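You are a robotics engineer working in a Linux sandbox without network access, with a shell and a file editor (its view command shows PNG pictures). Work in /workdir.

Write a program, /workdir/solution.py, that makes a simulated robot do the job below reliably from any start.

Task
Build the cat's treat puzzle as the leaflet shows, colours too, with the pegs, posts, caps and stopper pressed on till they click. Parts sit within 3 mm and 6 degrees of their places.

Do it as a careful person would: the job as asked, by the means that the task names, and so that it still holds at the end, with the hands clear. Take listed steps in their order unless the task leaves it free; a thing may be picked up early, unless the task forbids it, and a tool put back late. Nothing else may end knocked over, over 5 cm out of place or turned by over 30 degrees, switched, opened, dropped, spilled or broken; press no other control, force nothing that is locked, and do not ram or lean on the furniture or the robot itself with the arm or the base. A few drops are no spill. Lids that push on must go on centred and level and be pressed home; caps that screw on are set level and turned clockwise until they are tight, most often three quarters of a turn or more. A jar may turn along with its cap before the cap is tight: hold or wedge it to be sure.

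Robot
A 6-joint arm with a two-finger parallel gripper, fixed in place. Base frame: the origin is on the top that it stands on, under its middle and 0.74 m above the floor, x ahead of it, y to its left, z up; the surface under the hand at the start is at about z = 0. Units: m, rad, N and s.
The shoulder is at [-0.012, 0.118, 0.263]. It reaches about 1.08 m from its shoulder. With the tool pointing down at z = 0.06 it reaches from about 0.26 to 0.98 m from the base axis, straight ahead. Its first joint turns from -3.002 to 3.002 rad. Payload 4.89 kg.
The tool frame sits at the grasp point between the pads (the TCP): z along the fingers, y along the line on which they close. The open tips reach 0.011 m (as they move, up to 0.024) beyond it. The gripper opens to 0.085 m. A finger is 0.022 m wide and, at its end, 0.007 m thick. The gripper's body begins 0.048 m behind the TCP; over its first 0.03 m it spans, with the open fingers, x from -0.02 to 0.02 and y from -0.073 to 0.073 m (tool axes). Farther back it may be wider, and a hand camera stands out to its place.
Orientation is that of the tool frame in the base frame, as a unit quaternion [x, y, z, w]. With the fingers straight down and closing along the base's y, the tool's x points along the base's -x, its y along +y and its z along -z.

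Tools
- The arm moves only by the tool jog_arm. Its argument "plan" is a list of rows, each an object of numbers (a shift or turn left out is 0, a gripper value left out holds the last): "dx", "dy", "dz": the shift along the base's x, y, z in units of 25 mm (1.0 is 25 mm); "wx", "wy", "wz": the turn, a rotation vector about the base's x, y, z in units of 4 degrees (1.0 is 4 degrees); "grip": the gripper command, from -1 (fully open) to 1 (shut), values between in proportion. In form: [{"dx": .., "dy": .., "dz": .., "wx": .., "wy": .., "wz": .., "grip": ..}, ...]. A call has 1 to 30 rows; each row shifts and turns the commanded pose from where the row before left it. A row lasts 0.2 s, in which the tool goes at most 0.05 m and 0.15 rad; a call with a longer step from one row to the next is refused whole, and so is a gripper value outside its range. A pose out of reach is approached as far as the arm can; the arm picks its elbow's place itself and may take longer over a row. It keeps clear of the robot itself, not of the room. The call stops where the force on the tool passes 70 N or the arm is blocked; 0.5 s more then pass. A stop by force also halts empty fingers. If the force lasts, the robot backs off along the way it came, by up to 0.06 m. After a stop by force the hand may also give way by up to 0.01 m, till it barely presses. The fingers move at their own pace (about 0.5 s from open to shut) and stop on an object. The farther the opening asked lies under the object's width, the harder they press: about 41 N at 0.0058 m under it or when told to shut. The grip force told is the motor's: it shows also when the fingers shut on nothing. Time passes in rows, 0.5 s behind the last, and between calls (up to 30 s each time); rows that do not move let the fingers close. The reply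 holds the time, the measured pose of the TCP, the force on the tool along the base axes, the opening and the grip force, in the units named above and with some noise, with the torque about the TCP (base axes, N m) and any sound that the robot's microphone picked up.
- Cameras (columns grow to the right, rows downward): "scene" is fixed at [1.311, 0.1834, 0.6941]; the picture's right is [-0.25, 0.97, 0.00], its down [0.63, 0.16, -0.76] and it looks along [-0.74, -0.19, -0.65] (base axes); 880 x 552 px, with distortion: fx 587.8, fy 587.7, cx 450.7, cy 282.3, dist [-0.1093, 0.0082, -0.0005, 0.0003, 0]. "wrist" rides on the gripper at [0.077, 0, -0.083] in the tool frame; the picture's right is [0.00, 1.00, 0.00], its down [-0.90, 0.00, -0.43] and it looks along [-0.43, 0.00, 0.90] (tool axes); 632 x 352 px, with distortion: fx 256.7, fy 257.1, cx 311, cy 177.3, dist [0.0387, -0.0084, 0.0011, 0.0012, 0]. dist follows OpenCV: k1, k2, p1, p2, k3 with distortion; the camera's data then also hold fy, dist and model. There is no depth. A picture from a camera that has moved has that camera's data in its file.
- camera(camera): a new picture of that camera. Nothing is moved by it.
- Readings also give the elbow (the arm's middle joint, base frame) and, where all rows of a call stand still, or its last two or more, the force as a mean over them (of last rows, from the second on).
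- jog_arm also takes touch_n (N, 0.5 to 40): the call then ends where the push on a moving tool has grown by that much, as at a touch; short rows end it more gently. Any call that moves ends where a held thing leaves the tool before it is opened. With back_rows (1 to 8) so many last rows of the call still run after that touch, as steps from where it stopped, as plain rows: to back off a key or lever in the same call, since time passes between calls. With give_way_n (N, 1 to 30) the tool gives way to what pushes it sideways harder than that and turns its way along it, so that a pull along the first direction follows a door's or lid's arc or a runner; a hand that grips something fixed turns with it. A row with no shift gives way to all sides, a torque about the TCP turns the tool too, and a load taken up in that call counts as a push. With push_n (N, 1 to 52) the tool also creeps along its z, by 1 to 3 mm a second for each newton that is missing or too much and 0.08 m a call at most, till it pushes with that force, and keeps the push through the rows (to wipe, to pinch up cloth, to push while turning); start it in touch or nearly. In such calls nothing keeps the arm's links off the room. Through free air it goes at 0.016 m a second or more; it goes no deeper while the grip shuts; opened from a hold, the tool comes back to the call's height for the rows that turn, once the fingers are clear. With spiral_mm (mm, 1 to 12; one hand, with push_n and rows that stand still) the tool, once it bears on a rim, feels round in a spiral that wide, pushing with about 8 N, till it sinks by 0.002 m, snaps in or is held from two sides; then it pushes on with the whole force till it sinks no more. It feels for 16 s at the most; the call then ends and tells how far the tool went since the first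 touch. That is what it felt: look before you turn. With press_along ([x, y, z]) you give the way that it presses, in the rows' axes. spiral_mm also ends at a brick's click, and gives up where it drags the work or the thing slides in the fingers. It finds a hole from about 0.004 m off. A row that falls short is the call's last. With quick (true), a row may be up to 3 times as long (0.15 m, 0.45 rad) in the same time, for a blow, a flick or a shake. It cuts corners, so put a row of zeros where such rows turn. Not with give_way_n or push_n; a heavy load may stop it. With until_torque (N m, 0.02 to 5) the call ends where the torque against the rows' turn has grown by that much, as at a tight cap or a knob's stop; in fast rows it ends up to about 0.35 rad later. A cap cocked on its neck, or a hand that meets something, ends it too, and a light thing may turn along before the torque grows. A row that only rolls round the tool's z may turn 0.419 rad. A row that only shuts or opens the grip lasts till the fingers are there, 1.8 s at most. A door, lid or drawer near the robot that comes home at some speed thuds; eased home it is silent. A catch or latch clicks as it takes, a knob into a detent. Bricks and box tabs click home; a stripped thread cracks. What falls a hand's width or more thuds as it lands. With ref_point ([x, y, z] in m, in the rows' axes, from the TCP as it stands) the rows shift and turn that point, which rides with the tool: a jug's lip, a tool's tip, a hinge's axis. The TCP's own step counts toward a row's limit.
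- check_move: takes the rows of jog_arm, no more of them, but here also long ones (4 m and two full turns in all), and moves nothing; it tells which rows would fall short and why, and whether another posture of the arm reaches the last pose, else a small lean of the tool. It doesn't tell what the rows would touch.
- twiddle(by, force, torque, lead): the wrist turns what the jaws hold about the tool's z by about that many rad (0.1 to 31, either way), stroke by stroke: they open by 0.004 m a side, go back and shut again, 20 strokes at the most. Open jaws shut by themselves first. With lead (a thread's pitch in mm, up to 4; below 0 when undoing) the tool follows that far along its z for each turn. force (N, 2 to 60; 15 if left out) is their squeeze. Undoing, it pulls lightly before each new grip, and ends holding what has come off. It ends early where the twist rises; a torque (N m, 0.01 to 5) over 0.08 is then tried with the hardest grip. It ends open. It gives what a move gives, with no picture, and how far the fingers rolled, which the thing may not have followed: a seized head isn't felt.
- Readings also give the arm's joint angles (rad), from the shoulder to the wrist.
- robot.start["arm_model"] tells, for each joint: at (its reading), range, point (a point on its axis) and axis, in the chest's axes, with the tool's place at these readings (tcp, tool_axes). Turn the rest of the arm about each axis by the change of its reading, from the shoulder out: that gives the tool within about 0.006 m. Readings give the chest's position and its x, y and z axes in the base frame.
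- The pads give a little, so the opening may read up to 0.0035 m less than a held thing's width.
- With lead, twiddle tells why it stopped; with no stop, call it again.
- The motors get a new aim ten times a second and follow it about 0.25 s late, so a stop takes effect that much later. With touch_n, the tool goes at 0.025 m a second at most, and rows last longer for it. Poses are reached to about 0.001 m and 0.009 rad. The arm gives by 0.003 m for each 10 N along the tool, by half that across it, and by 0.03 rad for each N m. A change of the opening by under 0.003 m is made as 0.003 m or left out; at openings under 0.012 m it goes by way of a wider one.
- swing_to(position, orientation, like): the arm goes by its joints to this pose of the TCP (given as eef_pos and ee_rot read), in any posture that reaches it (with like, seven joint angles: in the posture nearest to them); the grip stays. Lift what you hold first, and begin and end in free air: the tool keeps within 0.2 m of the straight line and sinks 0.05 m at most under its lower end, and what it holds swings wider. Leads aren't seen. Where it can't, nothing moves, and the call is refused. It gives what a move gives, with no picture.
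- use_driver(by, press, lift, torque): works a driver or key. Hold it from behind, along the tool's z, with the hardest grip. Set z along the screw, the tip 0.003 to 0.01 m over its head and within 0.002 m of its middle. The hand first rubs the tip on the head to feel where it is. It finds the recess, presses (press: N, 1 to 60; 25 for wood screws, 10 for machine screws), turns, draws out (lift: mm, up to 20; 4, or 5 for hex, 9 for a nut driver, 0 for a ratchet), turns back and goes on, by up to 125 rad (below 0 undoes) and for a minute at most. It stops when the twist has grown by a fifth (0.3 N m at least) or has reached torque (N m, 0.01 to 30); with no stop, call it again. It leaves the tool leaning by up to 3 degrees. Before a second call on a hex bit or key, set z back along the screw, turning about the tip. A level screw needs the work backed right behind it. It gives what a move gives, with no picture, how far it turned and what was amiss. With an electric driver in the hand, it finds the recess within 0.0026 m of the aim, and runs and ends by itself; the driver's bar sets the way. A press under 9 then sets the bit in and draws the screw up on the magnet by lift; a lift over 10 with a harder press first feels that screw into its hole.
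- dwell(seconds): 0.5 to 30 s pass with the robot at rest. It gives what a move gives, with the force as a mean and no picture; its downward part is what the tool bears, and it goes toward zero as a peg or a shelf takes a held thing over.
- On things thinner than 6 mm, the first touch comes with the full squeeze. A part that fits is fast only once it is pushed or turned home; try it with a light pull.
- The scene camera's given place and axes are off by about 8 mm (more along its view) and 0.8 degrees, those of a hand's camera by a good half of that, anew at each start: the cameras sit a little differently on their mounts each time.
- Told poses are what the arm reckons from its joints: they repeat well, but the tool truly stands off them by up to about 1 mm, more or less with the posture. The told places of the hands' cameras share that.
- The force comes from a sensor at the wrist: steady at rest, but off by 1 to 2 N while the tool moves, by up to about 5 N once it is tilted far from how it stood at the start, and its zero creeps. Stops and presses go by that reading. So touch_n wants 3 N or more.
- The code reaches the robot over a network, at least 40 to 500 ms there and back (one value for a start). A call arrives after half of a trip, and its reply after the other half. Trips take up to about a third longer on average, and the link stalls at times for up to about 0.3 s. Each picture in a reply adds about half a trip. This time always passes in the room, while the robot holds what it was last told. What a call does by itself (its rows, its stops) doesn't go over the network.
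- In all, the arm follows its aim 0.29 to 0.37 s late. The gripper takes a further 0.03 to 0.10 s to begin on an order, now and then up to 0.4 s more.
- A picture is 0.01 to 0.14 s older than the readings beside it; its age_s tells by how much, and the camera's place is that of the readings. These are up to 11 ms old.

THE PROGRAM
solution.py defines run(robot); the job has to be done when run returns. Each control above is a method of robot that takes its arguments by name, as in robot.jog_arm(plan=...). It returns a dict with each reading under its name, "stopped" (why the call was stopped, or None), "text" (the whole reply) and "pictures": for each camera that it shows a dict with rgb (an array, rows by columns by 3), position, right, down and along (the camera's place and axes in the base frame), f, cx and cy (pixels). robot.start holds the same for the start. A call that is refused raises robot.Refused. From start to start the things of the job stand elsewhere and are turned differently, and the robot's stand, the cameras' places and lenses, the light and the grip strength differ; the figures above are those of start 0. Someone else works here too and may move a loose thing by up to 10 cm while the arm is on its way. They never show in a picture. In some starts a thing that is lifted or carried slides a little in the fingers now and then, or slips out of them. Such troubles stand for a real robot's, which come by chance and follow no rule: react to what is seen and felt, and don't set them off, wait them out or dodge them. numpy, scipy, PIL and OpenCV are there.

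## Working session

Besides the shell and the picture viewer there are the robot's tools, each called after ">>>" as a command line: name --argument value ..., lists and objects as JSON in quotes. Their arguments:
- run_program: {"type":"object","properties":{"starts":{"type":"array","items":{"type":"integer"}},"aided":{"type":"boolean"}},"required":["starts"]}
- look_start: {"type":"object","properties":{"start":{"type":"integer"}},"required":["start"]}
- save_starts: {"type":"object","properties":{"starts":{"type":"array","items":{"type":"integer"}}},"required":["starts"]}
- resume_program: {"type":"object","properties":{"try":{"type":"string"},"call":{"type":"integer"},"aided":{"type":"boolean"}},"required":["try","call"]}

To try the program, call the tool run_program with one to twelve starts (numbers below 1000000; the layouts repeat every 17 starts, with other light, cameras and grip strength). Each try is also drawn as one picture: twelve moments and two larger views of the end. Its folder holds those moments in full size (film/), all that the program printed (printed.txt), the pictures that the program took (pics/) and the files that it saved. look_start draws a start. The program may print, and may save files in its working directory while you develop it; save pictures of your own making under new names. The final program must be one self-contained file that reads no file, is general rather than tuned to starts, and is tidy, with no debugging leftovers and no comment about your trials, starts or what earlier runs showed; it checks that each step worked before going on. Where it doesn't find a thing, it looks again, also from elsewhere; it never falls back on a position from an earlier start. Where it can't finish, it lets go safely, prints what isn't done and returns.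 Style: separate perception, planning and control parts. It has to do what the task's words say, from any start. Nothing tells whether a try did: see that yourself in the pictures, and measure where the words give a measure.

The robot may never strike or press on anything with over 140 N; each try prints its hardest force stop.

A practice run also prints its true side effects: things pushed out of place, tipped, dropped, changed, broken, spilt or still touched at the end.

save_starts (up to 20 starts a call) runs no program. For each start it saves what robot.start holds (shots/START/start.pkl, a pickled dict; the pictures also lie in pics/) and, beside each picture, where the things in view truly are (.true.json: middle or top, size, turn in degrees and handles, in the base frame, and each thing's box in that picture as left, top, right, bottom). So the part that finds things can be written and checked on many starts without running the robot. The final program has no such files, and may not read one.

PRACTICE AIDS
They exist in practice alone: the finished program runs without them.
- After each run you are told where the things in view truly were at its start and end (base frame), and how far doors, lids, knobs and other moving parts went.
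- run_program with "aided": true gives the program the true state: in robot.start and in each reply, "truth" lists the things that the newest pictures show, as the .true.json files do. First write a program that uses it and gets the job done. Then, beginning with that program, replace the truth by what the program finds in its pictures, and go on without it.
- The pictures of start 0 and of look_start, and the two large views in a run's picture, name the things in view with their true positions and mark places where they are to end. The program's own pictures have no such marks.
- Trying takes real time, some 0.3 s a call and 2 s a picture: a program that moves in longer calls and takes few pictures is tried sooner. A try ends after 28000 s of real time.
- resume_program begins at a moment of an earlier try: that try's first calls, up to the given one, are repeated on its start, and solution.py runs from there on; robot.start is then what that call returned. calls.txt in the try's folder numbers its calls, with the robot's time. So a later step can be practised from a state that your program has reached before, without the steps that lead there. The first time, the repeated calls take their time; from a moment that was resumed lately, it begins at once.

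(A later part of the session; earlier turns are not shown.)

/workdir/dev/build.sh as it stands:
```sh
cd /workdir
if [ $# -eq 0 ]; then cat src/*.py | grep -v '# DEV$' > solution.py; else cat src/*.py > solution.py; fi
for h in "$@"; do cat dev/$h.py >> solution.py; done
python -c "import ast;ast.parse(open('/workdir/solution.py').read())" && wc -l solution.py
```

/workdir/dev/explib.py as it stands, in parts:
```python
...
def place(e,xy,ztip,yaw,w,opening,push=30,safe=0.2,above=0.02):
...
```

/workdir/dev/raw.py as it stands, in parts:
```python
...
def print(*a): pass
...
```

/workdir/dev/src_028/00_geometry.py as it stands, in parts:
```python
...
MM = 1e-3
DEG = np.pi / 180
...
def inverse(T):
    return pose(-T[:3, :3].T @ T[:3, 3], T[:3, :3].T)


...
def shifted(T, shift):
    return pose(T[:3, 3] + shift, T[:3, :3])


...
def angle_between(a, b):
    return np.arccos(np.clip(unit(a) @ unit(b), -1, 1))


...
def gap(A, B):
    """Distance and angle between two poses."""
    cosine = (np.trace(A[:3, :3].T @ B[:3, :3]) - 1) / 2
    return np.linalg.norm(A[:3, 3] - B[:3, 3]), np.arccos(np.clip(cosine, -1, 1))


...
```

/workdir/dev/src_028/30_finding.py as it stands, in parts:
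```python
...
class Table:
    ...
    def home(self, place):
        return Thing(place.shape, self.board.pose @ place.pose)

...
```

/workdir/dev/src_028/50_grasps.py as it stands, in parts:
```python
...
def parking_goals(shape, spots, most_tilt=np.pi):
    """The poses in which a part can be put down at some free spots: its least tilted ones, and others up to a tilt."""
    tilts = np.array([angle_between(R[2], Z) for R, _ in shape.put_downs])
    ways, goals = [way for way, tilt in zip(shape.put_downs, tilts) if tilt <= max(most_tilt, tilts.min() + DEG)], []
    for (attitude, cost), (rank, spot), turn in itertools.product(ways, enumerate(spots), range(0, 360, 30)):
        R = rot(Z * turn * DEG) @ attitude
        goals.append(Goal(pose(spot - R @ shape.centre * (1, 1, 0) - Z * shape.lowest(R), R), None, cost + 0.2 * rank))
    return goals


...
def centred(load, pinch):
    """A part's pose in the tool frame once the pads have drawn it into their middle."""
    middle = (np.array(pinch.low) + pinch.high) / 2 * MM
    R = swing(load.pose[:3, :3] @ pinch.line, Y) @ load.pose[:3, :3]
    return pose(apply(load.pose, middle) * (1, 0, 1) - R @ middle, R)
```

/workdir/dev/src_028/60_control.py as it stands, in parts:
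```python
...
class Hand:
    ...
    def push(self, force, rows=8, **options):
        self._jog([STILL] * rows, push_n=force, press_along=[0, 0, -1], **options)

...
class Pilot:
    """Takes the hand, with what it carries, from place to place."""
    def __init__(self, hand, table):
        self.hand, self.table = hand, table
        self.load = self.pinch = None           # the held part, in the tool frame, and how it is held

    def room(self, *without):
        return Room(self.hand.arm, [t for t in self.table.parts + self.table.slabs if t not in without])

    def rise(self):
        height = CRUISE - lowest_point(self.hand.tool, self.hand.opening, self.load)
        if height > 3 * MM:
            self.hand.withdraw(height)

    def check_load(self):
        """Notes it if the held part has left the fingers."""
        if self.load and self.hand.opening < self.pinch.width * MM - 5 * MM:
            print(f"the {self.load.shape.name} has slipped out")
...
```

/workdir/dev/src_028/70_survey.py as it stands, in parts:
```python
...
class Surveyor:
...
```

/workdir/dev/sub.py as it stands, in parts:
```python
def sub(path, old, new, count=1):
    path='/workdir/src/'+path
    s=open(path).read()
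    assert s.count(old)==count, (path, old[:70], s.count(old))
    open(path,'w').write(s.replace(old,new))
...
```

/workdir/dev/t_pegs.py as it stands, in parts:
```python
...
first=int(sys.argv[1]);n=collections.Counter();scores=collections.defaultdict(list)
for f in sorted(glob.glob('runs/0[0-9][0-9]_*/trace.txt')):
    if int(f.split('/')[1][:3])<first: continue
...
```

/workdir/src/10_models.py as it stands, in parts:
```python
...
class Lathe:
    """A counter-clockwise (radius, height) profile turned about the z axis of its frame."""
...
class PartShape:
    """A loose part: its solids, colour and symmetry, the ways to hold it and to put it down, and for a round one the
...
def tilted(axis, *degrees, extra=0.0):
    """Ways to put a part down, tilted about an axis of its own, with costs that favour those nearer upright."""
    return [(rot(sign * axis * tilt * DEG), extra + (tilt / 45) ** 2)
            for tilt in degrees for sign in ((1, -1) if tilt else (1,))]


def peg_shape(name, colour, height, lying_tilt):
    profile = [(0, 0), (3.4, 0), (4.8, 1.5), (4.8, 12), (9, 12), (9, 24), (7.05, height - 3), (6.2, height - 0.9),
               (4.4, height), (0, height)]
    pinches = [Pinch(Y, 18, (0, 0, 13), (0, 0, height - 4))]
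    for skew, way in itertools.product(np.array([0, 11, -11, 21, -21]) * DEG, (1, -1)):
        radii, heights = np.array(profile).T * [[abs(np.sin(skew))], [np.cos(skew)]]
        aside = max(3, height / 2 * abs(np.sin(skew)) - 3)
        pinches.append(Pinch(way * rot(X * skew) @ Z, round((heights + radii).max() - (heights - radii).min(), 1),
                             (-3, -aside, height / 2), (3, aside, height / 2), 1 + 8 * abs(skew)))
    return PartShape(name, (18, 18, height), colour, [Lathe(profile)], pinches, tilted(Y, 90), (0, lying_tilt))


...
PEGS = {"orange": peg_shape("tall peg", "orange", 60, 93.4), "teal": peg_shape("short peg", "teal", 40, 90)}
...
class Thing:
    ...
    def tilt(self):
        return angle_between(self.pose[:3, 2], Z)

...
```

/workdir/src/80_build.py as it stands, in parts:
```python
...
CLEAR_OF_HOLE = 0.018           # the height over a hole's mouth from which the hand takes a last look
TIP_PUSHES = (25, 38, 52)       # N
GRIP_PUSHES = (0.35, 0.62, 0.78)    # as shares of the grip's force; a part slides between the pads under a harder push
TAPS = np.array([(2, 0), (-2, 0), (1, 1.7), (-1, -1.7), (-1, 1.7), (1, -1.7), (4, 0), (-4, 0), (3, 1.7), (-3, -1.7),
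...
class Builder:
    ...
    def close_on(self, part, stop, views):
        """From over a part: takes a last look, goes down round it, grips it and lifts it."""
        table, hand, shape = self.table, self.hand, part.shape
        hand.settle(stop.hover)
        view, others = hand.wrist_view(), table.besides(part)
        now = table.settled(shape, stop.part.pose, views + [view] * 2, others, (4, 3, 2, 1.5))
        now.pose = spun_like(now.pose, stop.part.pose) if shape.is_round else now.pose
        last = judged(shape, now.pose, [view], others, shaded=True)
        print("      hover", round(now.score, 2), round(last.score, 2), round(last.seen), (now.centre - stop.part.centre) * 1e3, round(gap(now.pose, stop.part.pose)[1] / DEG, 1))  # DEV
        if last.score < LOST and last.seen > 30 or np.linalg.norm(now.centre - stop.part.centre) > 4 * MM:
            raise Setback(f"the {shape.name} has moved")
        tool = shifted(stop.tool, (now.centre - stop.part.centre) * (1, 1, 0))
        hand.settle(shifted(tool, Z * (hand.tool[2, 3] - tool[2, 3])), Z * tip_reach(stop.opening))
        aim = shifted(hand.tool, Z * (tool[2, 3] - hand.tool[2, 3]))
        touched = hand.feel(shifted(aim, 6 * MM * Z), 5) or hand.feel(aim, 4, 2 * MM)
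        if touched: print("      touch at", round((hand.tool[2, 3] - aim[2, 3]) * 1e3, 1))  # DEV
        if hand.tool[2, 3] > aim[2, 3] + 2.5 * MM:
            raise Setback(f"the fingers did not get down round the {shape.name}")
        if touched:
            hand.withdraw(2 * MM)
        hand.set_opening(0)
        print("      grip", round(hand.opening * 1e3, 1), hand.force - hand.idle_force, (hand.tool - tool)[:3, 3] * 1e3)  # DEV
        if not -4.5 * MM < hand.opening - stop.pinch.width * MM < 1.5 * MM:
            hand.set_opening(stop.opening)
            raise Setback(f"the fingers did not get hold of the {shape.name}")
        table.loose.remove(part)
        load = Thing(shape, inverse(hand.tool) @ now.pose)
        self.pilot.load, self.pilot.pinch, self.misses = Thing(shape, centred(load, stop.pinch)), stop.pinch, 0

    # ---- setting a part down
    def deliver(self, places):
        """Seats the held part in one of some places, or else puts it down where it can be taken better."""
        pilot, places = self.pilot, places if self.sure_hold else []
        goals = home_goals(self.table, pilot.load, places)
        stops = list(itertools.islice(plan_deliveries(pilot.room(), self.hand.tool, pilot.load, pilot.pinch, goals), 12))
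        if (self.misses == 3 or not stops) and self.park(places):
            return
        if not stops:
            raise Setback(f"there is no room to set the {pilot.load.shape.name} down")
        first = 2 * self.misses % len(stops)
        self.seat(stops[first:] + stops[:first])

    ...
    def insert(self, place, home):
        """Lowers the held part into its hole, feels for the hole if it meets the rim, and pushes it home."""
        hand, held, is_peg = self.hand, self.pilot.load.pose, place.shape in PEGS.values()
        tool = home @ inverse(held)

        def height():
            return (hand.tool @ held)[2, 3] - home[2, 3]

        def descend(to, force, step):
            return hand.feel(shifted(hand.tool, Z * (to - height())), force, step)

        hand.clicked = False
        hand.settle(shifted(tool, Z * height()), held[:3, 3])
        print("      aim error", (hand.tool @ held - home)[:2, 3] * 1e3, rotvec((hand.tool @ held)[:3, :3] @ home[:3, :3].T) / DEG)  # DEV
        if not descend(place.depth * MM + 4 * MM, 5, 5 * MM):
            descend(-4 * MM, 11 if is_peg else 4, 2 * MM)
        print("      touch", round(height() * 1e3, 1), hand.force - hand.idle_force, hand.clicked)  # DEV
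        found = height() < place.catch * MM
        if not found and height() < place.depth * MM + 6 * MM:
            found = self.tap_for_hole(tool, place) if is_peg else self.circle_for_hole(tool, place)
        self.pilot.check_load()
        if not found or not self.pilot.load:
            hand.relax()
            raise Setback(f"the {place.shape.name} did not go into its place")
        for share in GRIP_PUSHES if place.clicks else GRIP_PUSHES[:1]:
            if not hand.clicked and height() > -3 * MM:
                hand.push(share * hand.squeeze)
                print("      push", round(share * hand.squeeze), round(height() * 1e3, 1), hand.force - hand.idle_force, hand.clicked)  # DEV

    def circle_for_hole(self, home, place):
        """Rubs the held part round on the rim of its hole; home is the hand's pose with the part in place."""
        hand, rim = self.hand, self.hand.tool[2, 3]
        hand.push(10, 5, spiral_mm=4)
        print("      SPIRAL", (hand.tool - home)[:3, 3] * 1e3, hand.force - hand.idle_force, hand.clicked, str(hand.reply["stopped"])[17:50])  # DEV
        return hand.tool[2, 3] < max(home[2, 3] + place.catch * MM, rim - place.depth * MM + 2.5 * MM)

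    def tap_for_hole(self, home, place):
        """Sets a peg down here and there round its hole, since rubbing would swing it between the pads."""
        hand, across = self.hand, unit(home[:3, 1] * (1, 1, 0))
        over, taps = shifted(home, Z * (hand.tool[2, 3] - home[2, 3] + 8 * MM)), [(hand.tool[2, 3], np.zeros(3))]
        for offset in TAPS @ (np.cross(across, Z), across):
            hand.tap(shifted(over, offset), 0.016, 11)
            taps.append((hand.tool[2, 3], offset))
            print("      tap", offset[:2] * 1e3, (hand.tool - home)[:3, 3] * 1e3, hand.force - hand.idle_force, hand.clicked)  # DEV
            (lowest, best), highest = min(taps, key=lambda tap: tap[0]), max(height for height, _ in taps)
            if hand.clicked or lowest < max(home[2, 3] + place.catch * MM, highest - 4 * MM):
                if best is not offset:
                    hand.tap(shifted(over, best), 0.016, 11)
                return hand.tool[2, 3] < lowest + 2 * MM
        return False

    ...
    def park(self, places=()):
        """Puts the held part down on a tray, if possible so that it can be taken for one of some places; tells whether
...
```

View /workdir/dev/z.png

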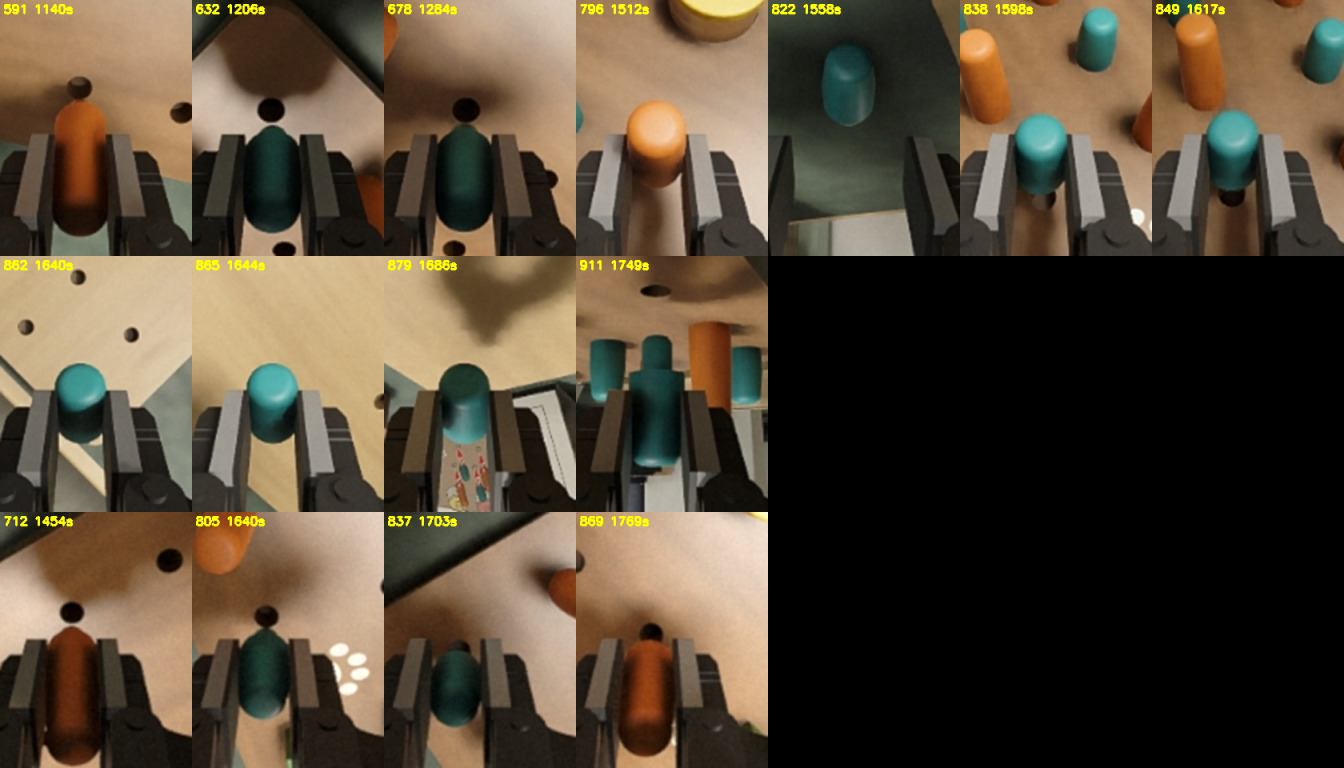

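```bash
cd /workdir && export OMP_NUM_THREADS=1; grep -H -B2 -A4 -E "load 0\.([012][0-9]?|3[0-4]?) " runs/02[0-9]_*/trace.txt | grep -v "track\|carry" | sed 's#runs/##; s#/trace.txt##' | awk '{$1=$1};1' | cut -c1-150 | head -60; sed -n 135,165p src/30_finding.py
```

```text
020_start19-[588] grip 18.1 [ 0.17 -0.05 0.57] [ 0.31 -0.77 0.37]
020_start19-[591] seat (-138, -76, 10) cost 0.4 lean 0
020_start19:[592] load 0.29 [-0.13 0.05 -0.73] | swung 0.32 [0.2 0. 3.76] -18.3 60
020_start19-[593] aim error [-0.52 0.01] [-0.11 -0.25 0.1 ]
020_start19-[595] touch 4.9 [ 0.5 -1.2 0.4] False
020_start19-[596] push 15 4.5 [ 0.63 -0.04 12.04] False
--
020_start19-[621] grip 17.0 [0.67 0.12 0.11] [-0.31 -0.21 0.45]
020_start19-[625] seat (-92, -22, 10) cost 0.5 lean 0
020_start19:[626] load 0.34 [0.03 0.11 0.2 ] | swung 0.33 [-0.02 0.16 -0.1 ] -1.5 50
020_start19-[626] aim error [-0.17 -0.49] [-0.15 -0.03 -0.08]
020_start19-[628] touch 4.4 [0.1 1.1 0.8] False
020_start19-[629] push 15 3.9 [ 1.74 5.1 12.27] False
--
020_start9-[1005] seat (-92, -76, 10) cost 0.0 lean 0
020_start9:[1006] load 0.34 [0.08 0.1 0.38] | swung 0.32 [0.07 0.1 0.3 ] 0.2 75
020_start9-[1007] aim error [0.14 0.38] [-0.23 0.14 -0.16]
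020_start9-[1009] touch 4.1 [ 0.8 -0.6 0.5] False
020_start9-[1010] push 15 3.8 [ 1.21 1.36 12.05] False
--
021_start19-[833] seat (-138, -76, 10) cost 0.0 lean 0
021_start19:[835] load 0.33 [-0.07 0.05 -0.32] | swung 0.41 [-0.55 0.08 4.72] -18.8 60
021_start19-[836] aim error [0.28 0.24] [0.08 0.07 0.05]
021_start19-[838] touch 5.2 [-0.3 0.8 0.7] False
021_start19-[839] push 15 5.2 [-1.45 4.33 12.22] False
--
021_start19-[898] seat (-92, -76, 10) cost 0.1 lean 0
021_start19:[899] load 0.3 [-0.03 0.03 -0.27] | swung 0.36 [-1.88 -0.04 4.69] 25.3 67
021_start19-[900] aim error [0.51 0.15] [ 0.13 0.06 -0.23]
021_start19-[902] touch 5.4 [ 0.7 -0.4 0.3] False
021_start19-[903] push 15 4.9 [ 0.93 2.28 12.47] False
--
021_start19-[1245] park [ 212.02 -394.55 30.92] tilt 0 cost 1.1 lean 0
021_start19:[1247] load 0.34 [-0.25 0.08 -1.03] | swung 0.54 [-1.08 0.06 -0.12] -14.2 77
021_start19-[1249] down [-0.13 -0.53 4.59] [0.8 0.3 0.5]
021_start19-[1261] verify cup 4 0.78 442 [-0.9 -0.43 -0.98] 12.8
021_start19-[1261] verify blue cover 4 0.78 355 [ 0.04 -0.42 0.01] 2.2
--
022_start19-[590] seat (-138, -76, 10) cost 1.1 lean 0
022_start19:[591] load 0.3 [-0.09 0.14 -0.43] | swung 0.34 [-0.05 0.2 -0.31] -1.9 60
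022_start19-[592] aim error [-0.17 0.17] [ 0.07 -0.06 -0.12]
022_start19-[594] touch 5.1 [ 0.6 -0.9 -0.3] False
022_start19-[595] push 15 4.4 [ 1. 2.13 12.81] False
--
022_start19-[622] seat (-92, -22, 10) cost 0.5 lean 0
022_start19:[623] load 0.33 [0.05 0.06 0.22] | swung 0.34 [0.03 0.09 0.13] -1.1 60
022_start19-[623] aim error [-0.56 0.27] [0.03 0.03 0.37]
022_start19-[625] touch 4.8 [ 3.4 -1.9 1.3] False
022_start19-[626] push 15 4.4 [ 1.68 1.08 12.99] False
--
022_start19-[652] seat (-92, -76, 10) cost 0.5 lean 0
022_start19:[653] load 0.3 [-0.05 0.06 -0.37] | swung 0.34 [0.45 0.02 0.12] -2.2 67
022_start19-[653] aim error [0.4 0.57] [-0.13 -0.33 -0.08]
022_start19-[655] touch 4.9 [0.9 0. 0. ] False
022_start19-[656] push 15 4.0 [ 1.02 2.07 12.5 ] False
--
022_start217-[737] seat (-46, -76, 10) cost 0.1 lean 0
022_start217:[738] load 0.32 [0.17 0.05 0.83] | swung 0.36 [0.14 0.07 0.66] -1.8 60
022_start217-[738] aim error [0.25 0.16] [ 0.04 -0.03 -0.2 ]
022_start217-[740] touch 3.9 [ 0.2 -0.2 0.4] False
        up = part.pose[2, :3]
        rest = shape.nearest_rest(up)
        R = part.pose[:3, :3] @ swing(rest, up)
        level = pose(part.centre - R @ shape.centre, R)
        sunk = np.array([0, SUNK.get(shape, 0) * (rest[2] > 0.9)])
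        drop = min(level[2, 3] + shape.lowest(R) - self.ground(part.centre[None])[0] + sunk, key=abs)
        if abs(drop) > 6 * MM or angle_between(up, rest) > (45 if shape is CAP else 15) * DEG:
            return part
        prior = stiffness((10, 10, 0.15), (0.05, 0.05, 20))
        resting = fit(shape, shifted(level, -drop * Z), views, prior, others, (4, 3, 2, 1.5))
        is_close = abs(drop) < 2 * MM and angle_between(up, rest) < 4 * DEG
        return resting if is_close or resting.score > part.score - 0.06 else part

    def refined(self, shape, T, views, others):
        """The best fit of a part near a pose, or turned over from it."""
        part = self.settled(shape, T, views, others)
        if shape not in (CUP, CAP) or part.score < LOST:
            return part
        turns = ([X * np.pi] if shows_way_up(part) else []) + ([Y * np.pi / 2, Y * -np.pi / 2] if shape is CAP else [])
        starts = [nudged(part.pose, np.r_[0, 0, 0, part.pose[:3, :3] @ turn], shape.centre) for turn in turns]
        fits = [part] + [self.settled(shape, start, views, others, (3, 2, 1.5)) for start in starts]
        return max(fits, key=lambda t: t.evidence * (1 - 0.03 * t.tilt))

    def rests(self, part):
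        """Whether a part is borne by something or stands in a hole, and is not just the leaflet's print or shadow."""
        skin, (along, behind, _) = apply(part.pose, part.shape.skin), to_local(self.leaflet.pose, part.centre)
        above = (skin[:, 2] - self.ground(skin)).min()
        borne = above < 4 * MM or any(t.distance(skin).min() < 4 * MM for t in self.parts if t is not part)
        under_leaflet = abs(along) < LEAFLET.high[0] and 0.6 * part.centre[2] < behind < 0.22
        off_leaflet = self.leaflet.distance(skin).min() > (-3 * MM if part.score > SURE else 5 * MM)
        return borne and skin[:, 2].min() > -4 * MM and off_leaflet and not under_leaflet
```

```bash
cd /workdir && export OMP_NUM_THREADS=1 && cat > /tmp/e11.py <<'EOF'
exec(open('/workdir/dev/sub.py').read())
f='10_models.py'
sub(f,"""    return PartShape(name, (18, 18, height), colour, [Lathe(profile)], pinches, tilted(Y, 90), (0, lying_tilt))
""","""    put_downs = tilted(Y, 90) + tilted(Y, 58, extra=15)
    return PartShape(name, (18, 18, height), colour, [Lathe(profile)], pinches, put_downs, (0, lying_tilt))
""")
f='50_grasps.py'
sub(f,'''    """The poses in which a part can be put down at some free spots: its least tilted ones, and others up to a tilt."""
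    tilts = np.array([angle_between(R[2], Z) for R, _ in shape.put_downs])
    ways, goals = [way for way, tilt in zip(shape.put_downs, tilts) if tilt <= max(most_tilt, tilts.min() + DEG)], []
''','''    """The poses in which a part can be put down at some free spots, tilted no more than its best one or than a limit."""
    best = min(shape.put_downs, key=lambda way: way[1])[0]
    limit = max(most_tilt, angle_between(best[2], Z) + DEG)
    ways, goals = [way for way in shape.put_downs if angle_between(way[0][2], Z) <= limit], []
''')
f='60_control.py'
sub(f,'''        self.load = self.pinch = None           # the held part, in the tool frame, and how it is held

''','''        self.load = self.pinch = None           # the held part, in the tool frame, and how it is held
        self.gripped = None                     # its pose there when it was taken

    def hold(self, load, pinch):
        self.gripped = centred(load, pinch)
        self.load, self.pinch = Thing(load.shape, self.gripped), pinch

    @property
    def drift(self):
        """How far the held part's foot has moved in the hand since it was taken."""
        return gap(self.load.pose, self.gripped)[0]

''')
f='80_build.py'
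sub(f,'''        load = Thing(shape, inverse(hand.tool) @ now.pose)
        self.pilot.load, self.pilot.pinch, self.misses = Thing(shape, centred(load, stop.pinch)), stop.pinch, 0
''','''        self.pilot.hold(Thing(shape, inverse(hand.tool) @ now.pose), stop.pinch)
        self.misses = 0
''')
sub(f,'''        if (self.misses == 3 or not stops) and self.park(places):
''','''        dangles = pilot.load.shape in PEGS.values() and pilot.drift > PEG_DRIFT
        if (self.misses == 3 or dangles or not stops) and self.park(places):
''')
sub(f,'''TIP_PUSHES = (25, 38, 52)       # N
''','''PEG_DRIFT = 7 * MM              # a peg that has slid farther between the pads would swing at a touch
TIP_PUSHES = (25, 38, 52)       # N
''')
sub(f,'''        """Lowers the held part into its hole, feels for the hole if it meets the rim, and pushes it home."""
        hand, held, is_peg = self.hand, self.pilot.load.pose, place.shape in PEGS.values()
        tool = home @ inverse(held)
''','''        """Lowers the held part into its hole, feels for the hole if it meets the rim, and pushes it home. The farther
        a peg has slid, the less the hand's height alone tells whether it is in."""
        hand, held, is_peg = self.hand, self.pilot.load.pose, place.shape in PEGS.values()
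        tool, catch = home @ inverse(held), place.catch * MM - is_peg * max(self.pilot.drift - 2 * MM, 0)
''')
sub(f,'''        found = height() < place.catch * MM
        if not found and height() < place.depth * MM + 6 * MM:
            found = self.tap_for_hole(tool, place) if is_peg else self.circle_for_hole(tool, place)
''','''        found = hand.clicked or height() < catch
        if not found and height() < place.depth * MM + 6 * MM:
            found = self.tap_for_hole(tool, catch) if is_peg else self.circle_for_hole(tool, place)
''')
sub(f,'''            if not hand.clicked and height() > -3 * MM:
                hand.push(share * hand.squeeze)
                print("      push", round(share * hand.squeeze), round(height() * 1e3, 1), hand.force - hand.idle_force, hand.clicked)  # DEV
''','''            if height() > -3 * MM:
                hand.push(share * hand.squeeze)
                print("      push", round(share * hand.squeeze), round(height() * 1e3, 1), hand.force - hand.idle_force, hand.clicked)  # DEV
            if hand.clicked:
                break
''')
sub(f,"    def tap_for_hole(self, home, place):","    def tap_for_hole(self, home, catch):")
sub(f,"lowest < max(home[2, 3] + place.catch * MM, highest - 4 * MM):","lowest < max(home[2, 3] + catch, highest - 4 * MM):")
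EOF
python /tmp/e11.py && sh dev/build.sh && python dev/lint.py && grep -n -A6 "^def gap" src/00_geometry.py
cat > dev/pegtest.py <<'EOF'


_survey, _hold = Surveyor.survey, Pilot.hold
Surveyor.survey = lambda self: _survey(self)[-1:]
_count = [0]
def _fake_hold(self, load, pinch):
    _hold(self, load, pinch)
    upright = Thing(load.shape, self.hand.tool @ load.pose).tilt < 10 * DEG
    _count[0] += upright
    if upright:
        self.gripped = shifted(self.gripped, Z * (-0.012 if _count[0] != 2 else -0.0055))
        print("   FAKE drift", round(self.drift * 1e3))
Pilot.hold = _fake_hold
EOF
sh dev/build.sh hook pegtest
```

```text
2874 solution.py
undefined []
attrs []
unused ['run']
long []
91:def gap(A, B):
92-    """Distance and angle between two poses."""
93-    cosine = (np.trace(A[:3, :3].T @ B[:3, :3]) - 1) / 2
94-    return np.linalg.norm(A[:3, 3] - B[:3, 3]), np.arccos(np.clip(cosine, -1, 1))
95-
96-
97-def square_grid(half, step):
2970 solution.py
```

>>> run_program --starts '[510,516,19,515,523]' --aided true

```text
start 510: the program ran to its end; ended at 857 s after 482 calls; force stops 0; side effects: none; picture: runs/030_start510/film.png
truly, at the start (base frame, m): cat puzzle board middle [0.608, -0.071, 0.011], turned 45.0 degrees; treat cup middle [0.307, -0.33, 0.035], turned 46.0 degrees; red cup cover middle [0.261, -0.158, 0.013], turned 115.0 degrees; treat cup middle [0.346, -0.285, 0.035], turned 145.0 degrees; yellow cup cover middle [0.382, -0.088, 0.013], turned -140.0 degrees; treat cup middle [0.414, -0.208, 0.035], turned -72.0 degrees; blue cup cover middle [0.212, -0.21, 0.013], turned -176.0 degrees; wavy fence middle [0.902, 0.071, 0.026], turned 45.0 degrees; wavy fence middle [0.866, 0.107, 0.026], turned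 45.0 degrees; treat tube middle [0.866, 0.209, 0.05], turned 31.0 degrees; tall peg middle [0.544, -0.36, 0.008], turned -70.0 degrees; short peg middle [0.369, -0.371, 0.026], turned 46.0 degrees; tall peg middle [0.41, -0.327, 0.036], turned 46.0 degrees; short peg middle [0.449, -0.365, 0.026], turned 46.0 degrees; tall peg middle [0.452, -0.284, 0.036], turned 46.0 degrees; short peg middle [0.491, -0.321, 0.026], turned 46.0 degrees
truly, at the end (base frame, m): cat puzzle board middle [0.608, -0.071, 0.011], turned 45.0 degrees; treat cup middle [0.307, -0.33, 0.035], turned 46.0 degrees; red cup cover middle [0.261, -0.158, 0.013], turned 115.0 degrees; treat cup middle [0.346, -0.285, 0.035], turned 145.0 degrees; yellow cup cover middle [0.382, -0.088, 0.013], turned -140.0 degrees; treat cup middle [0.362, -0.19, 0.035], turned -71.0 degrees; blue cup cover middle [0.212, -0.21, 0.013], turned -176.0 degrees; wavy fence middle [0.902, 0.071, 0.026], turned 45.0 degrees; wavy fence middle [0.866, 0.107, 0.026], turned 45.0 degrees; treat tube middle [0.866, 0.209, 0.05], turned 31.0 degrees; tall peg middle [0.591, -0.119, 0.041], turned 17.0 degrees; short peg middle [0.559, -0.151, 0.03], turned -122.0 degrees; tall peg middle [0.597, -0.19, 0.04], turned 45.0 degrees; short peg middle [0.63, -0.157, 0.03], turned -15.0 degrees; tall peg middle [0.526, -0.184, 0.04], turned 11.0 degrees; short peg middle [0.564, -0.222, 0.03], turned 59.0 degrees
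the puzzle is built
leaflet 44 mm 1 deg
calls 482 real 988s waited 881s began 11:30:27

start 516: the program ran to its end; ended at 850 s after 444 calls; force stops 0; side effects: none; picture: runs/030_start516/film.png
truly, at the start (base frame, m): cat puzzle board middle [0.49, -0.502, 0.011], turned -3.0 degrees; treat cup middle [0.083, -0.441, 0.035], turned -178.0 degrees; red cup cover middle [0.158, -0.383, 0.031], turned -1.0 degrees; treat cup middle [0.157, -0.466, 0.035], turned -1.0 degrees; yellow cup cover middle [0.231, -0.384, 0.031], turned -1.0 degrees; treat cup middle [0.256, -0.475, 0.035], turned -92.0 degrees; blue cup cover middle [0.079, -0.365, 0.031], turned -1.0 degrees; wavy fence middle [0.788, -0.587, 0.026], turned 0.0 degrees; wavy fence middle [0.788, -0.537, 0.026], turned 0.0 degrees; treat tube middle [0.885, -0.565, 0.05], turned 93.0 degrees; tall peg middle [0.095, -0.592, 0.036], turned -1.0 degrees; short peg middle [0.096, -0.538, 0.026], turned -1.0 degrees; tall peg middle [0.156, -0.539, 0.036], turned -1.0 degrees; short peg middle [0.155, -0.593, 0.026], turned -1.0 degrees; tall peg middle [0.216, -0.54, 0.036], turned -1.0 degrees; short peg middle [0.291, -0.597, 0.009], turned -84.0 degrees
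truly, at the end (base frame, m): cat puzzle board middle [0.49, -0.501, 0.011], turned -4.0 degrees; treat cup middle [0.083, -0.441, 0.035], turned -178.0 degrees; red cup cover middle [0.158, -0.383, 0.031], turned -1.0 degrees; treat cup middle [0.157, -0.466, 0.035], turned -1.0 degrees; yellow cup cover middle [0.231, -0.384, 0.031], turned -1.0 degrees; treat cup middle [0.256, -0.475, 0.035], turned -92.0 degrees; blue cup cover middle [0.079, -0.365, 0.031], turned -1.0 degrees; wavy fence middle [0.788, -0.587, 0.026], turned 0.0 degrees; wavy fence middle [0.788, -0.537, 0.026], turned 0.0 degrees; treat tube middle [0.885, -0.565, 0.05], turned 93.0 degrees; tall peg middle [0.443, -0.521, 0.04], turned -169.0 degrees; short peg middle [0.397, -0.517, 0.03], turned -62.0 degrees; tall peg middle [0.351, -0.515, 0.04], turned 57.0 degrees; short peg middle [0.347, -0.569, 0.03], turned 41.0 degrees; tall peg middle [0.394, -0.571, 0.04], turned 103.0 degrees; short peg middle [0.439, -0.574, 0.03], turned 42.0 degrees
the puzzle is built
leaflet 1 mm 0 deg
calls 444 real 970s waited 884s began 11:30:38

start 19: the program ran to its end; ended at 945 s after 475 calls; force stops 0; side effects: none; picture: runs/030_start19/film.png
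truly, at the start (base frame, m): cat puzzle board middle [0.492, -0.438, 0.011], turned 2.0 degrees; treat cup middle [0.099, -0.46, 0.035], turned 0.0 degrees; red cup cover middle [0.172, -0.377, 0.031], turned 0.0 degrees; treat cup middle [0.172, -0.46, 0.035], turned 0.0 degrees; yellow cup cover middle [0.245, -0.377, 0.031], turned 0.0 degrees; treat cup middle [0.245, -0.46, 0.035], turned 0.0 degrees; blue cup cover middle [0.105, -0.321, 0.021], turned -50.0 degrees; wavy fence middle [0.788, -0.587, 0.026], turned 0.0 degrees; wavy fence middle [0.788, -0.537, 0.026], turned 0.0 degrees; treat tube middle [0.883, -0.459, 0.05], turned 154.0 degrees; tall peg middle [0.112, -0.587, 0.036], turned 0.0 degrees; short peg middle [0.112, -0.533, 0.026], turned 0.0 degrees; tall peg middle [0.293, -0.597, 0.008], turned -169.0 degrees; short peg middle [0.162, -0.627, 0.009], turned 7.0 degrees; tall peg middle [0.232, -0.533, 0.036], turned 0.0 degrees; short peg middle [0.232, -0.587, 0.026], turned 0.0 degrees
truly, at the end (base frame, m): cat puzzle board middle [0.492, -0.438, 0.011], turned 2.0 degrees; treat cup middle [0.099, -0.46, 0.035], turned 0.0 degrees; red cup cover middle [0.172, -0.377, 0.031], turned 0.0 degrees; treat cup middle [0.172, -0.46, 0.035], turned 0.0 degrees; yellow cup cover middle [0.245, -0.377, 0.031], turned 0.0 degrees; treat cup middle [0.245, -0.46, 0.035], turned 0.0 degrees; blue cup cover middle [0.105, -0.32, 0.021], turned -50.0 degrees; wavy fence middle [0.788, -0.587, 0.026], turned 0.0 degrees; wavy fence middle [0.788, -0.537, 0.026], turned 0.0 degrees; treat tube middle [0.883, -0.459, 0.05], turned 154.0 degrees; tall peg middle [0.354, -0.464, 0.04], turned -165.0 degrees; short peg middle [0.4, -0.463,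 0.03], turned 2.0 degrees; tall peg middle [0.446, -0.461, 0.04], turned -150.0 degrees; short peg middle [0.448, -0.516, 0.03], turned -73.0 degrees; tall peg middle [0.402, -0.517, 0.041], turned 153.0 degrees; short peg middle [0.356, -0.518, 0.03], turned 28.0 degrees
the puzzle is built
leaflet 0 mm 0 deg
calls 475 real 1087s waited 981s began 11:30:27

start 515: the program ran to its end; ended at 1792 s after 962 calls; force stops 0; side effects: none; picture: runs/030_start515/film.png
truly, at the start (base frame, m): cat puzzle board middle [0.502, -0.423, 0.011], turned 86.0 degrees; treat cup middle [0.44, -0.803, 0.035], turned 148.0 degrees; red cup cover middle [0.335, -0.747, 0.031], turned 11.0 degrees; treat cup middle [0.449, -0.74, 0.035], turned 89.0 degrees; yellow cup cover middle [0.335, -0.673, 0.031], turned 180.0 degrees; treat cup middle [0.467, -0.662, 0.035], turned -50.0 degrees; blue cup cover middle [0.365, -0.812, 0.031], turned 89.0 degrees; wavy fence middle [0.598, -0.102, 0.026], turned 92.0 degrees; wavy fence middle [0.548, -0.104, 0.026], turned 92.0 degrees; treat tube middle [0.481, -0.026, 0.05], turned 175.0 degrees; tall peg middle [0.638, -0.828, 0.008], turned -39.0 degrees; short peg middle [0.521, -0.801, 0.026], turned 89.0 degrees; tall peg middle [0.522, -0.741, 0.036], turned 89.0 degrees; short peg middle [0.643, -0.644, 0.009], turned -69.0 degrees; tall peg middle [0.523, -0.681, 0.036], turned 89.0 degrees; short peg middle [0.577, -0.682, 0.026], turned 89.0 degrees
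truly, at the end (base frame, m): cat puzzle board middle [0.502, -0.423, 0.011], turned 86.0 degrees; treat cup middle [0.44, -0.803, 0.035], turned 148.0 degrees; red cup cover middle [0.335, -0.747, 0.031], turned 11.0 degrees; treat cup middle [0.554, -0.721, 0.035], turned 120.0 degrees; yellow cup cover middle [0.335, -0.673, 0.031], turned 180.0 degrees; treat cup middle [0.467, -0.663, 0.035], turned -50.0 degrees; blue cup cover middle [0.365, -0.812, 0.031], turned 89.0 degrees; wavy fence middle [0.598, -0.102, 0.026], turned 92.0 degrees; wavy fence middle [0.548, -0.104, 0.026], turned 92.0 degrees; treat tube middle [0.481, -0.026, 0.05], turned 175.0 degrees; tall peg middle [0.521, -0.471, 0.04], turned -153.0 degrees; short peg middle [0.551, -0.722, 0.041], turned 92.0 degrees; tall peg middle [0.571, -0.521, 0.04], turned 9.0 degrees; short peg middle [0.574, -0.475, 0.03], turned -93.0 degrees; tall peg middle [0.514, -0.563, 0.04], turned -152.0 degrees; short peg middle [0.567, -0.567, 0.03], turned 62.0 degrees
not done: the short peg at (-92, -22) mm on the board
leaflet 13 mm 0 deg
calls 962 real 1831s waited 1602s began 11:30:27

start 523: the program ran to its end; ended at 898 s after 482 calls; force stops 0; side effects: none; picture: runs/030_start523/film.png
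truly, at the start (base frame, m): cat puzzle board middle [0.479, -0.499, 0.011], turned -3.0 degrees; treat cup middle [0.13, -0.314, 0.025], turned 169.0 degrees; red cup cover middle [0.172, -0.377, 0.031], turned 0.0 degrees; treat cup middle [0.15, -0.448, 0.035], turned 30.0 degrees; yellow cup cover middle [0.215, -0.299, 0.013], turned 6.0 degrees; treat cup middle [0.254, -0.42, 0.035], turned 168.0 degrees; blue cup cover middle [0.099, -0.377, 0.031], turned 0.0 degrees; wavy fence middle [0.807, -0.604, 0.026], turned 1.0 degrees; wavy fence middle [0.807, -0.554, 0.026], turned 1.0 degrees; treat tube middle [0.889, -0.489, 0.05], turned 70.0 degrees; tall peg middle [0.112, -0.587, 0.036], turned 0.0 degrees; short peg middle [0.112, -0.533, 0.026], turned 0.0 degrees; tall peg middle [0.172, -0.533, 0.036], turned 0.0 degrees; short peg middle [0.172, -0.587, 0.026], turned 0.0 degrees; tall peg middle [0.232, -0.533, 0.036], turned 0.0 degrees; short peg middle [0.232, -0.587, 0.026], turned 0.0 degrees
truly, at the end (base frame, m): cat puzzle board middle [0.479, -0.499, 0.011], turned -3.0 degrees; treat cup middle [0.13, -0.313, 0.025], turned 169.0 degrees; red cup cover middle [0.172, -0.377, 0.031], turned 0.0 degrees; treat cup middle [0.15, -0.448, 0.035], turned 30.0 degrees; yellow cup cover middle [0.215, -0.299, 0.013], turned 6.0 degrees; treat cup middle [0.254, -0.42, 0.035], turned 168.0 degrees; blue cup cover middle [0.099, -0.377, 0.031], turned 0.0 degrees; wavy fence middle [0.807, -0.604, 0.026], turned 1.0 degrees; wavy fence middle [0.807, -0.554, 0.026], turned 1.0 degrees; treat tube middle [0.889, -0.489, 0.05], turned 70.0 degrees; tall peg middle [0.384, -0.57, 0.04], turned 166.0 degrees; short peg middle [0.386, -0.516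, 0.03], turned 138.0 degrees; tall peg middle [0.34, -0.514, 0.04], turned 162.0 degrees; short peg middle [0.43, -0.572, 0.03], turned 25.0 degrees; tall peg middle [0.432, -0.518, 0.04], turned 35.0 degrees; short peg middle [0.338, -0.568, 0.03], turned 24.0 degrees
the puzzle is built
leaflet 0 mm 0 deg
calls 482 real 1058s waited 965s began 11:30:25
```

```bash
cd /workdir && sh dev/build.sh; grep -v "track\|hover\|refit\|aim error\|   grip\|no way" runs/030_start515/trace.txt | awk '{$1=$1};1' | cut -c1-135 | sed -n 8,150p
```

```text
2874 solution.py
[39] parts [('short peg', 0.66, 90)] missing ['tall peg']
[47] take short peg tilt 90 [ 642.61 -643.34 9.1 ]
[59] pick w 40.0 open 56 cost 6.0 lean 0 to None
[65] carry 68 rows, foot [ 8. 42. 42. 42. 42. 72. 72. 72. 57.]
[71] park [ 404.66 -689.47 26.83] tilt 90 cost 8.5 lean 0
[72] load 0.64 [ 0.18 -0.11 0.89] | swung 0.65 [ 0.91 -0.04 -0.03] 28.0 71
[74] down [ 0.48 -0.27 -0.55] [-0.5 -0.7 0.9]
[85] take short peg tilt 90 [ 405.53 -691.83 27.08]
[89] pick w 18 open 34 cost 7.8 lean 30 to (-46, -76, 10)
[94] carry 66 rows, foot [26. 58. 54. 42. 43. 43. 43. 43. 43.]
[100] seat (-46, -76, 10) cost 2.1 lean 60
[102] load 0.45 [ 1.4 -0.1 -0.28] | swung 0.45 [ 1.32 -0.09 -0.25] -0.0 54
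[105] touch 5.3 [ 0.2 -0.3 0.6] False
[106] push 15 4.3 [-1.11 2.17 14.98] False
[107] push 27 0.4 [-0.85 3.03 23.99] True
[118] take tall peg tilt 0 [ 522.74 -680.55 35.92]
[122] pick w 18 open 34 cost 0.1 lean 0 to (-138, -22, 10)
[128] FAKE drift 12
[135] carry 90 rows, foot [98. 71. 72. 71. 71. 72. 66. 43. 36.]
[143] park [ 524.16 -690.46 37.21] tilt 58 cost 25.4 lean 58
[145] load 0.61 [-0.08 -0.09 -0.04] | swung 0.63 [-0.13 -0.09 -0.08] -0.6 71
[147] down [-0.48 0.26 -0.98] [-0.2 -0.5 0.9]
[159] take tall peg tilt 93 [ 533.5 -684.13 26.42]
[163] pick w 18 open 34 cost 7.8 lean 33 to (-138, -22, 10)
[168] carry 121 rows, foot [25. 42. 40. 41. 42. 43. 42. 42. 40.]
[179] seat (-138, -22, 10) cost 1.7 lean 60
[181] load 0.51 [ 1.4 -0.13 0.82] | swung 0.51 [ 1.36 -0.09 0.8 ] -0.5 79
[185] touch 1.4 [ 0. -0.7 -5.4] True
[186] push 15 -0.4 [-4.18 4.55 13.96] True
[201] hunt tall peg [ 0.52 -0.69 0. ] [(0.79, array([ 638.53, -825.85, 8.96]), 93)]
[214] take tall peg tilt 92 [ 638.5 -827.73 6.99]
[221] pick w 60.0 open 76 cost 9.2 lean 30 to None
[227] carry 121 rows, foot [ 8. 42. 42. 47. 62. 42. 42. 69. 43.]
[238] park [ 524.63 -681.03 26.88] tilt 90 cost 7.8 lean 0
[240] load 0.69 [-0.06 0.12 -0.12] | swung 0.69 [-0.06 0.12 -0.12] -0.4 84
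[242] down [ 0.06 -0.66 0.23] [-0.1 -0.1 1.2]
[253] take tall peg tilt 93 [ 523.96 -679.89 26.44]
[258] pick w 18 open 34 cost 7.0 lean 48 to (-46, -22, 10)
[262] carry 63 rows, foot [26. 43. 43. 43. 43. 42. 42. 42. 42.]
[268] seat (-46, -22, 10) cost 0.7 lean 45
[272] load 0.57 [0.32 0.23 0.3 ] | swung 0.57 [0.33 0.23 0.31] -0.0 73
[275] touch 1.7 [ 0.4 -0.2 -5.8] False
[276] push 15 -0.0 [-1.84 3.83 14.58] True
[287] take short peg tilt 0 [ 576.85 -681.96 25.89]
[291] pick w 18 open 34 cost 1.0 lean 0 to (-138, -76, 10)
[295] FAKE drift 5
[295] carry 23 rows, foot [13. 28. 42. 42. 42. 42. 42. 42. 42. 42. 42. 40.]
[297] seat (-138, -76, 10) cost 0.0 lean 0
[299] load 0.53 [0.16 0.02 0.86] | swung 0.53 [0.17 0.03 0.86] 0.3 61
[302] touch 3.2 [-0.1 -0.1 0.6] False
[303] push 15 -1.0 [-2.5 4.25 12.65] True
[315] take tall peg tilt 0 [ 521.92 -741.68 35.8 ]
[319] pick w 18 open 34 cost 0.1 lean 0 to (-92, -76, 10)
[323] FAKE drift 12
[329] carry 107 rows, foot [122. 42. 52. 72. 63. 72. 42. 42. 37.]
[338] park [ 554. -711.57 37.13] tilt 58 cost 19.5 lean 58
[340] load 0.58 [ 0.05 -0.12 0.05] | swung 0.63 [ 0. -0.16 0. ] -0.9 71
[342] down [-0.01 0.14 -0.91] [ 0.2 -0.2 0.8]
[353] take tall peg tilt 93 [ 566.71 -703.61 26.33]
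[359] pick w 18 open 34 cost 7.3 lean 48 to (-92, -76, 10)
[366] carry 103 rows, foot [26. 42. 41. 42. 42. 47. 67. 70. 42.]
[375] seat (-92, -76, 10) cost 0.8 lean 45
[377] load 0.52 [ 0.48 0.04 -0.04] | swung 0.53 [ 0.77 0.03 -0.07] 0.7 33
[380] touch 3.8 [-0.1 -0.4 0.7] False
[381] push 15 -0.2 [-2.04 1.69 12.38] True
[393] take short peg tilt 0 [ 520.68 -801.29 25.96]
[396] pick w 18 open 34 cost 1.7 lean 5 to (-92, -22, 10)
[401] FAKE drift 12
[407] carry 142 rows, foot [138. 60. 72. 72. 72. 42. 42. 42. 42.]
[413] bump stopped in row 6: the held thing left the tool; the commanded pose is now the measured one [0.9 0.1 0. ]
[415] the short peg has slipped out
[415] setback: the hand is empty
[426] hunt short peg [ 0.47 -0.73 0. ] [(0.46, array([ 438.67, -740.52, 45.6 ]), 84)]
[440] hunt short peg [ 0.48 -0.68 0. ] [(0.49, array([ 439.56, -740.62, 45.24]), 74)]
[454] hunt short peg [ 0.52 -0.16 0. ] []
[460] hunt short peg [ 0.74 -0.7 0. ] []
[468] hunt short peg [ 0.5 -0.42 0. ] []
[477] hunt short peg [ 0.26 -0.15 0. ] []
[488] hunt short peg [ 0.21 -0.92 0. ] []
[497] hunt short peg [0.54 0.1 0. ] []
[505] hunt short peg [ 0.78 -0.18 0. ] []
[513] hunt short peg [ 0.76 -0.44 0. ] []
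[526] hunt short peg [0.28 0.11 0. ] []
[534] hunt short peg [0.8 0.08 0. ] []
[542] hunt short peg [ 0.5 -0.42 0. ] []
[550] hunt short peg [ 0.48 -0.68 0. ] [(0.51, array([ 443.17, -736.61, 55.04]), 47)]
[562] take short peg tilt 39 [ 441.83 -738.61 54.95]
[566] pick w 18 open 34 cost 3.8 lean 39 to (-92, -22, 10)
[571] setback: the fingers did not get hold of the short peg
[580] setback: the short peg is not where it was
[583] board 0.75 [ 501.04 -422.33 0.08] 85.87583952948069
[596] tray 0.78 0.8 [-319.11 13.93 -0.27] 4
[605] tray 0.75 0.87 [314.83 39.06 -0.05] 4
[605] parts [] missing ['short peg']
[613] hunt short peg [ 0.44 -0.74 0. ] [(0.56, array([ 438.2 , -740.2 , 54.33]), 31)]
[625] take short peg tilt 36 [ 437.11 -740.92 53.22]
[631] pick w 18 open 34 cost 4.6 lean 36 to (-92, -22, 10)
[637] setback: the fingers did not get hold of the short peg
[646] take short peg tilt 33 [ 437.16 -741.84 53.01]
[650] pick w 18 open 34 cost 4.4 lean 33 to (-92, -22, 10)
[655] setback: the fingers did not get hold of the short peg
[664] take short peg tilt 38 [ 436.75 -741.44 52.14]
[668] pick w 18 open 34 cost 5.3 lean 28 to (-92, -22, 10)
[674] setback: the fingers did not get hold of the short peg
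[683] take short peg tilt 38 [ 436.44 -741.05 53.1 ]
[687] pick w 18 open 34 cost 4.8 lean 28 to (-92, -22, 10)
[692] setback: the fingers did not get hold of the short peg
[697] board 0.75 [ 501.29 -421.91 0.13] 85.89284171772636
[709] tray 0.81 0.86 [314.53 39.17 -0.09] 4
[718] tray 0.77 0.81 [-319.62 14.32 -0.17] 4
[718] parts [('short peg', 0.46, 9)] missing []
[725] take short peg tilt 15 [ 433.1 -744.91 37.32]
[735] setback: the short peg is not where it was
[752] hunt short peg [ 0.43 -0.74 0. ] [(0.51, array([ 443.59, -735.02, 46.09]), 54)]
[764] take short peg tilt 60 [ 443.3 -735.78 44.99]
[774] take short peg tilt 53 [ 442.32 -735.89 43.19]
[782] take cup tilt 0 [ 443.82 -739.6 34.72]
[789] pick w 42 open 58 cost 0.5 lean 0 to None
[794] FAKE drift 12
[794] carry 21 rows, foot [27. 44. 62. 80. 80. 75. 60. 42. 42. 42. 43.]
[796] park [ 553.62 -720.18 34.87] tilt 0 cost 1.0 lean 0
[798] load 0.54 [-0.02 -0.13 -0.03] | swung 0.56 [-0.03 -0.14 -0.01] -1.3 163
[800] down [-0.21 -0.4 0.13] [ 0.3 -0.3 1.4]
[811] setback: the short peg is not where it was
[812] leaflet moved 0.37 0.53 [ 1.32 12.66 0.44]
[815] leaflet 0 0.52 [ 262.91 -427.61 0.39] 83.69994044474461
[824] hunt short peg [ 0.44 -0.74 0. ] []
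[832] hunt short peg [ 0.48 -0.68 0. ] [(0.5, array([ 546.91, -723.91, 52.82]), 51)]
[846] hunt short peg [ 0.52 -0.16 0. ] []
[854] hunt short peg [ 0.74 -0.7 0. ] [(0.53, array([ 549.98, -719.64, 51.68]), 74)]
[871] hunt short peg [ 0.2 -0.92 0. ] []
[881] hunt short peg [ 0.26 -0.14 0. ] []
[889] hunt short peg [ 0.5 -0.42 0. ] []
[897] hunt short peg [0.54 0.1 0. ] []
[905] hunt short peg [ 0.78 -0.18 0. ] []
[913] hunt short peg [ 0.76 -0.44 0. ] []
[934] hunt short peg [0.28 0.11 0. ] []
[942] hunt short peg [0.8 0.08 0. ] []
[960] not done: the short peg at (-92, -22) mm on the board
[962] leaflet 0 0.55 [ 262.59 -426.88 0.31] 83.8418920399674
```

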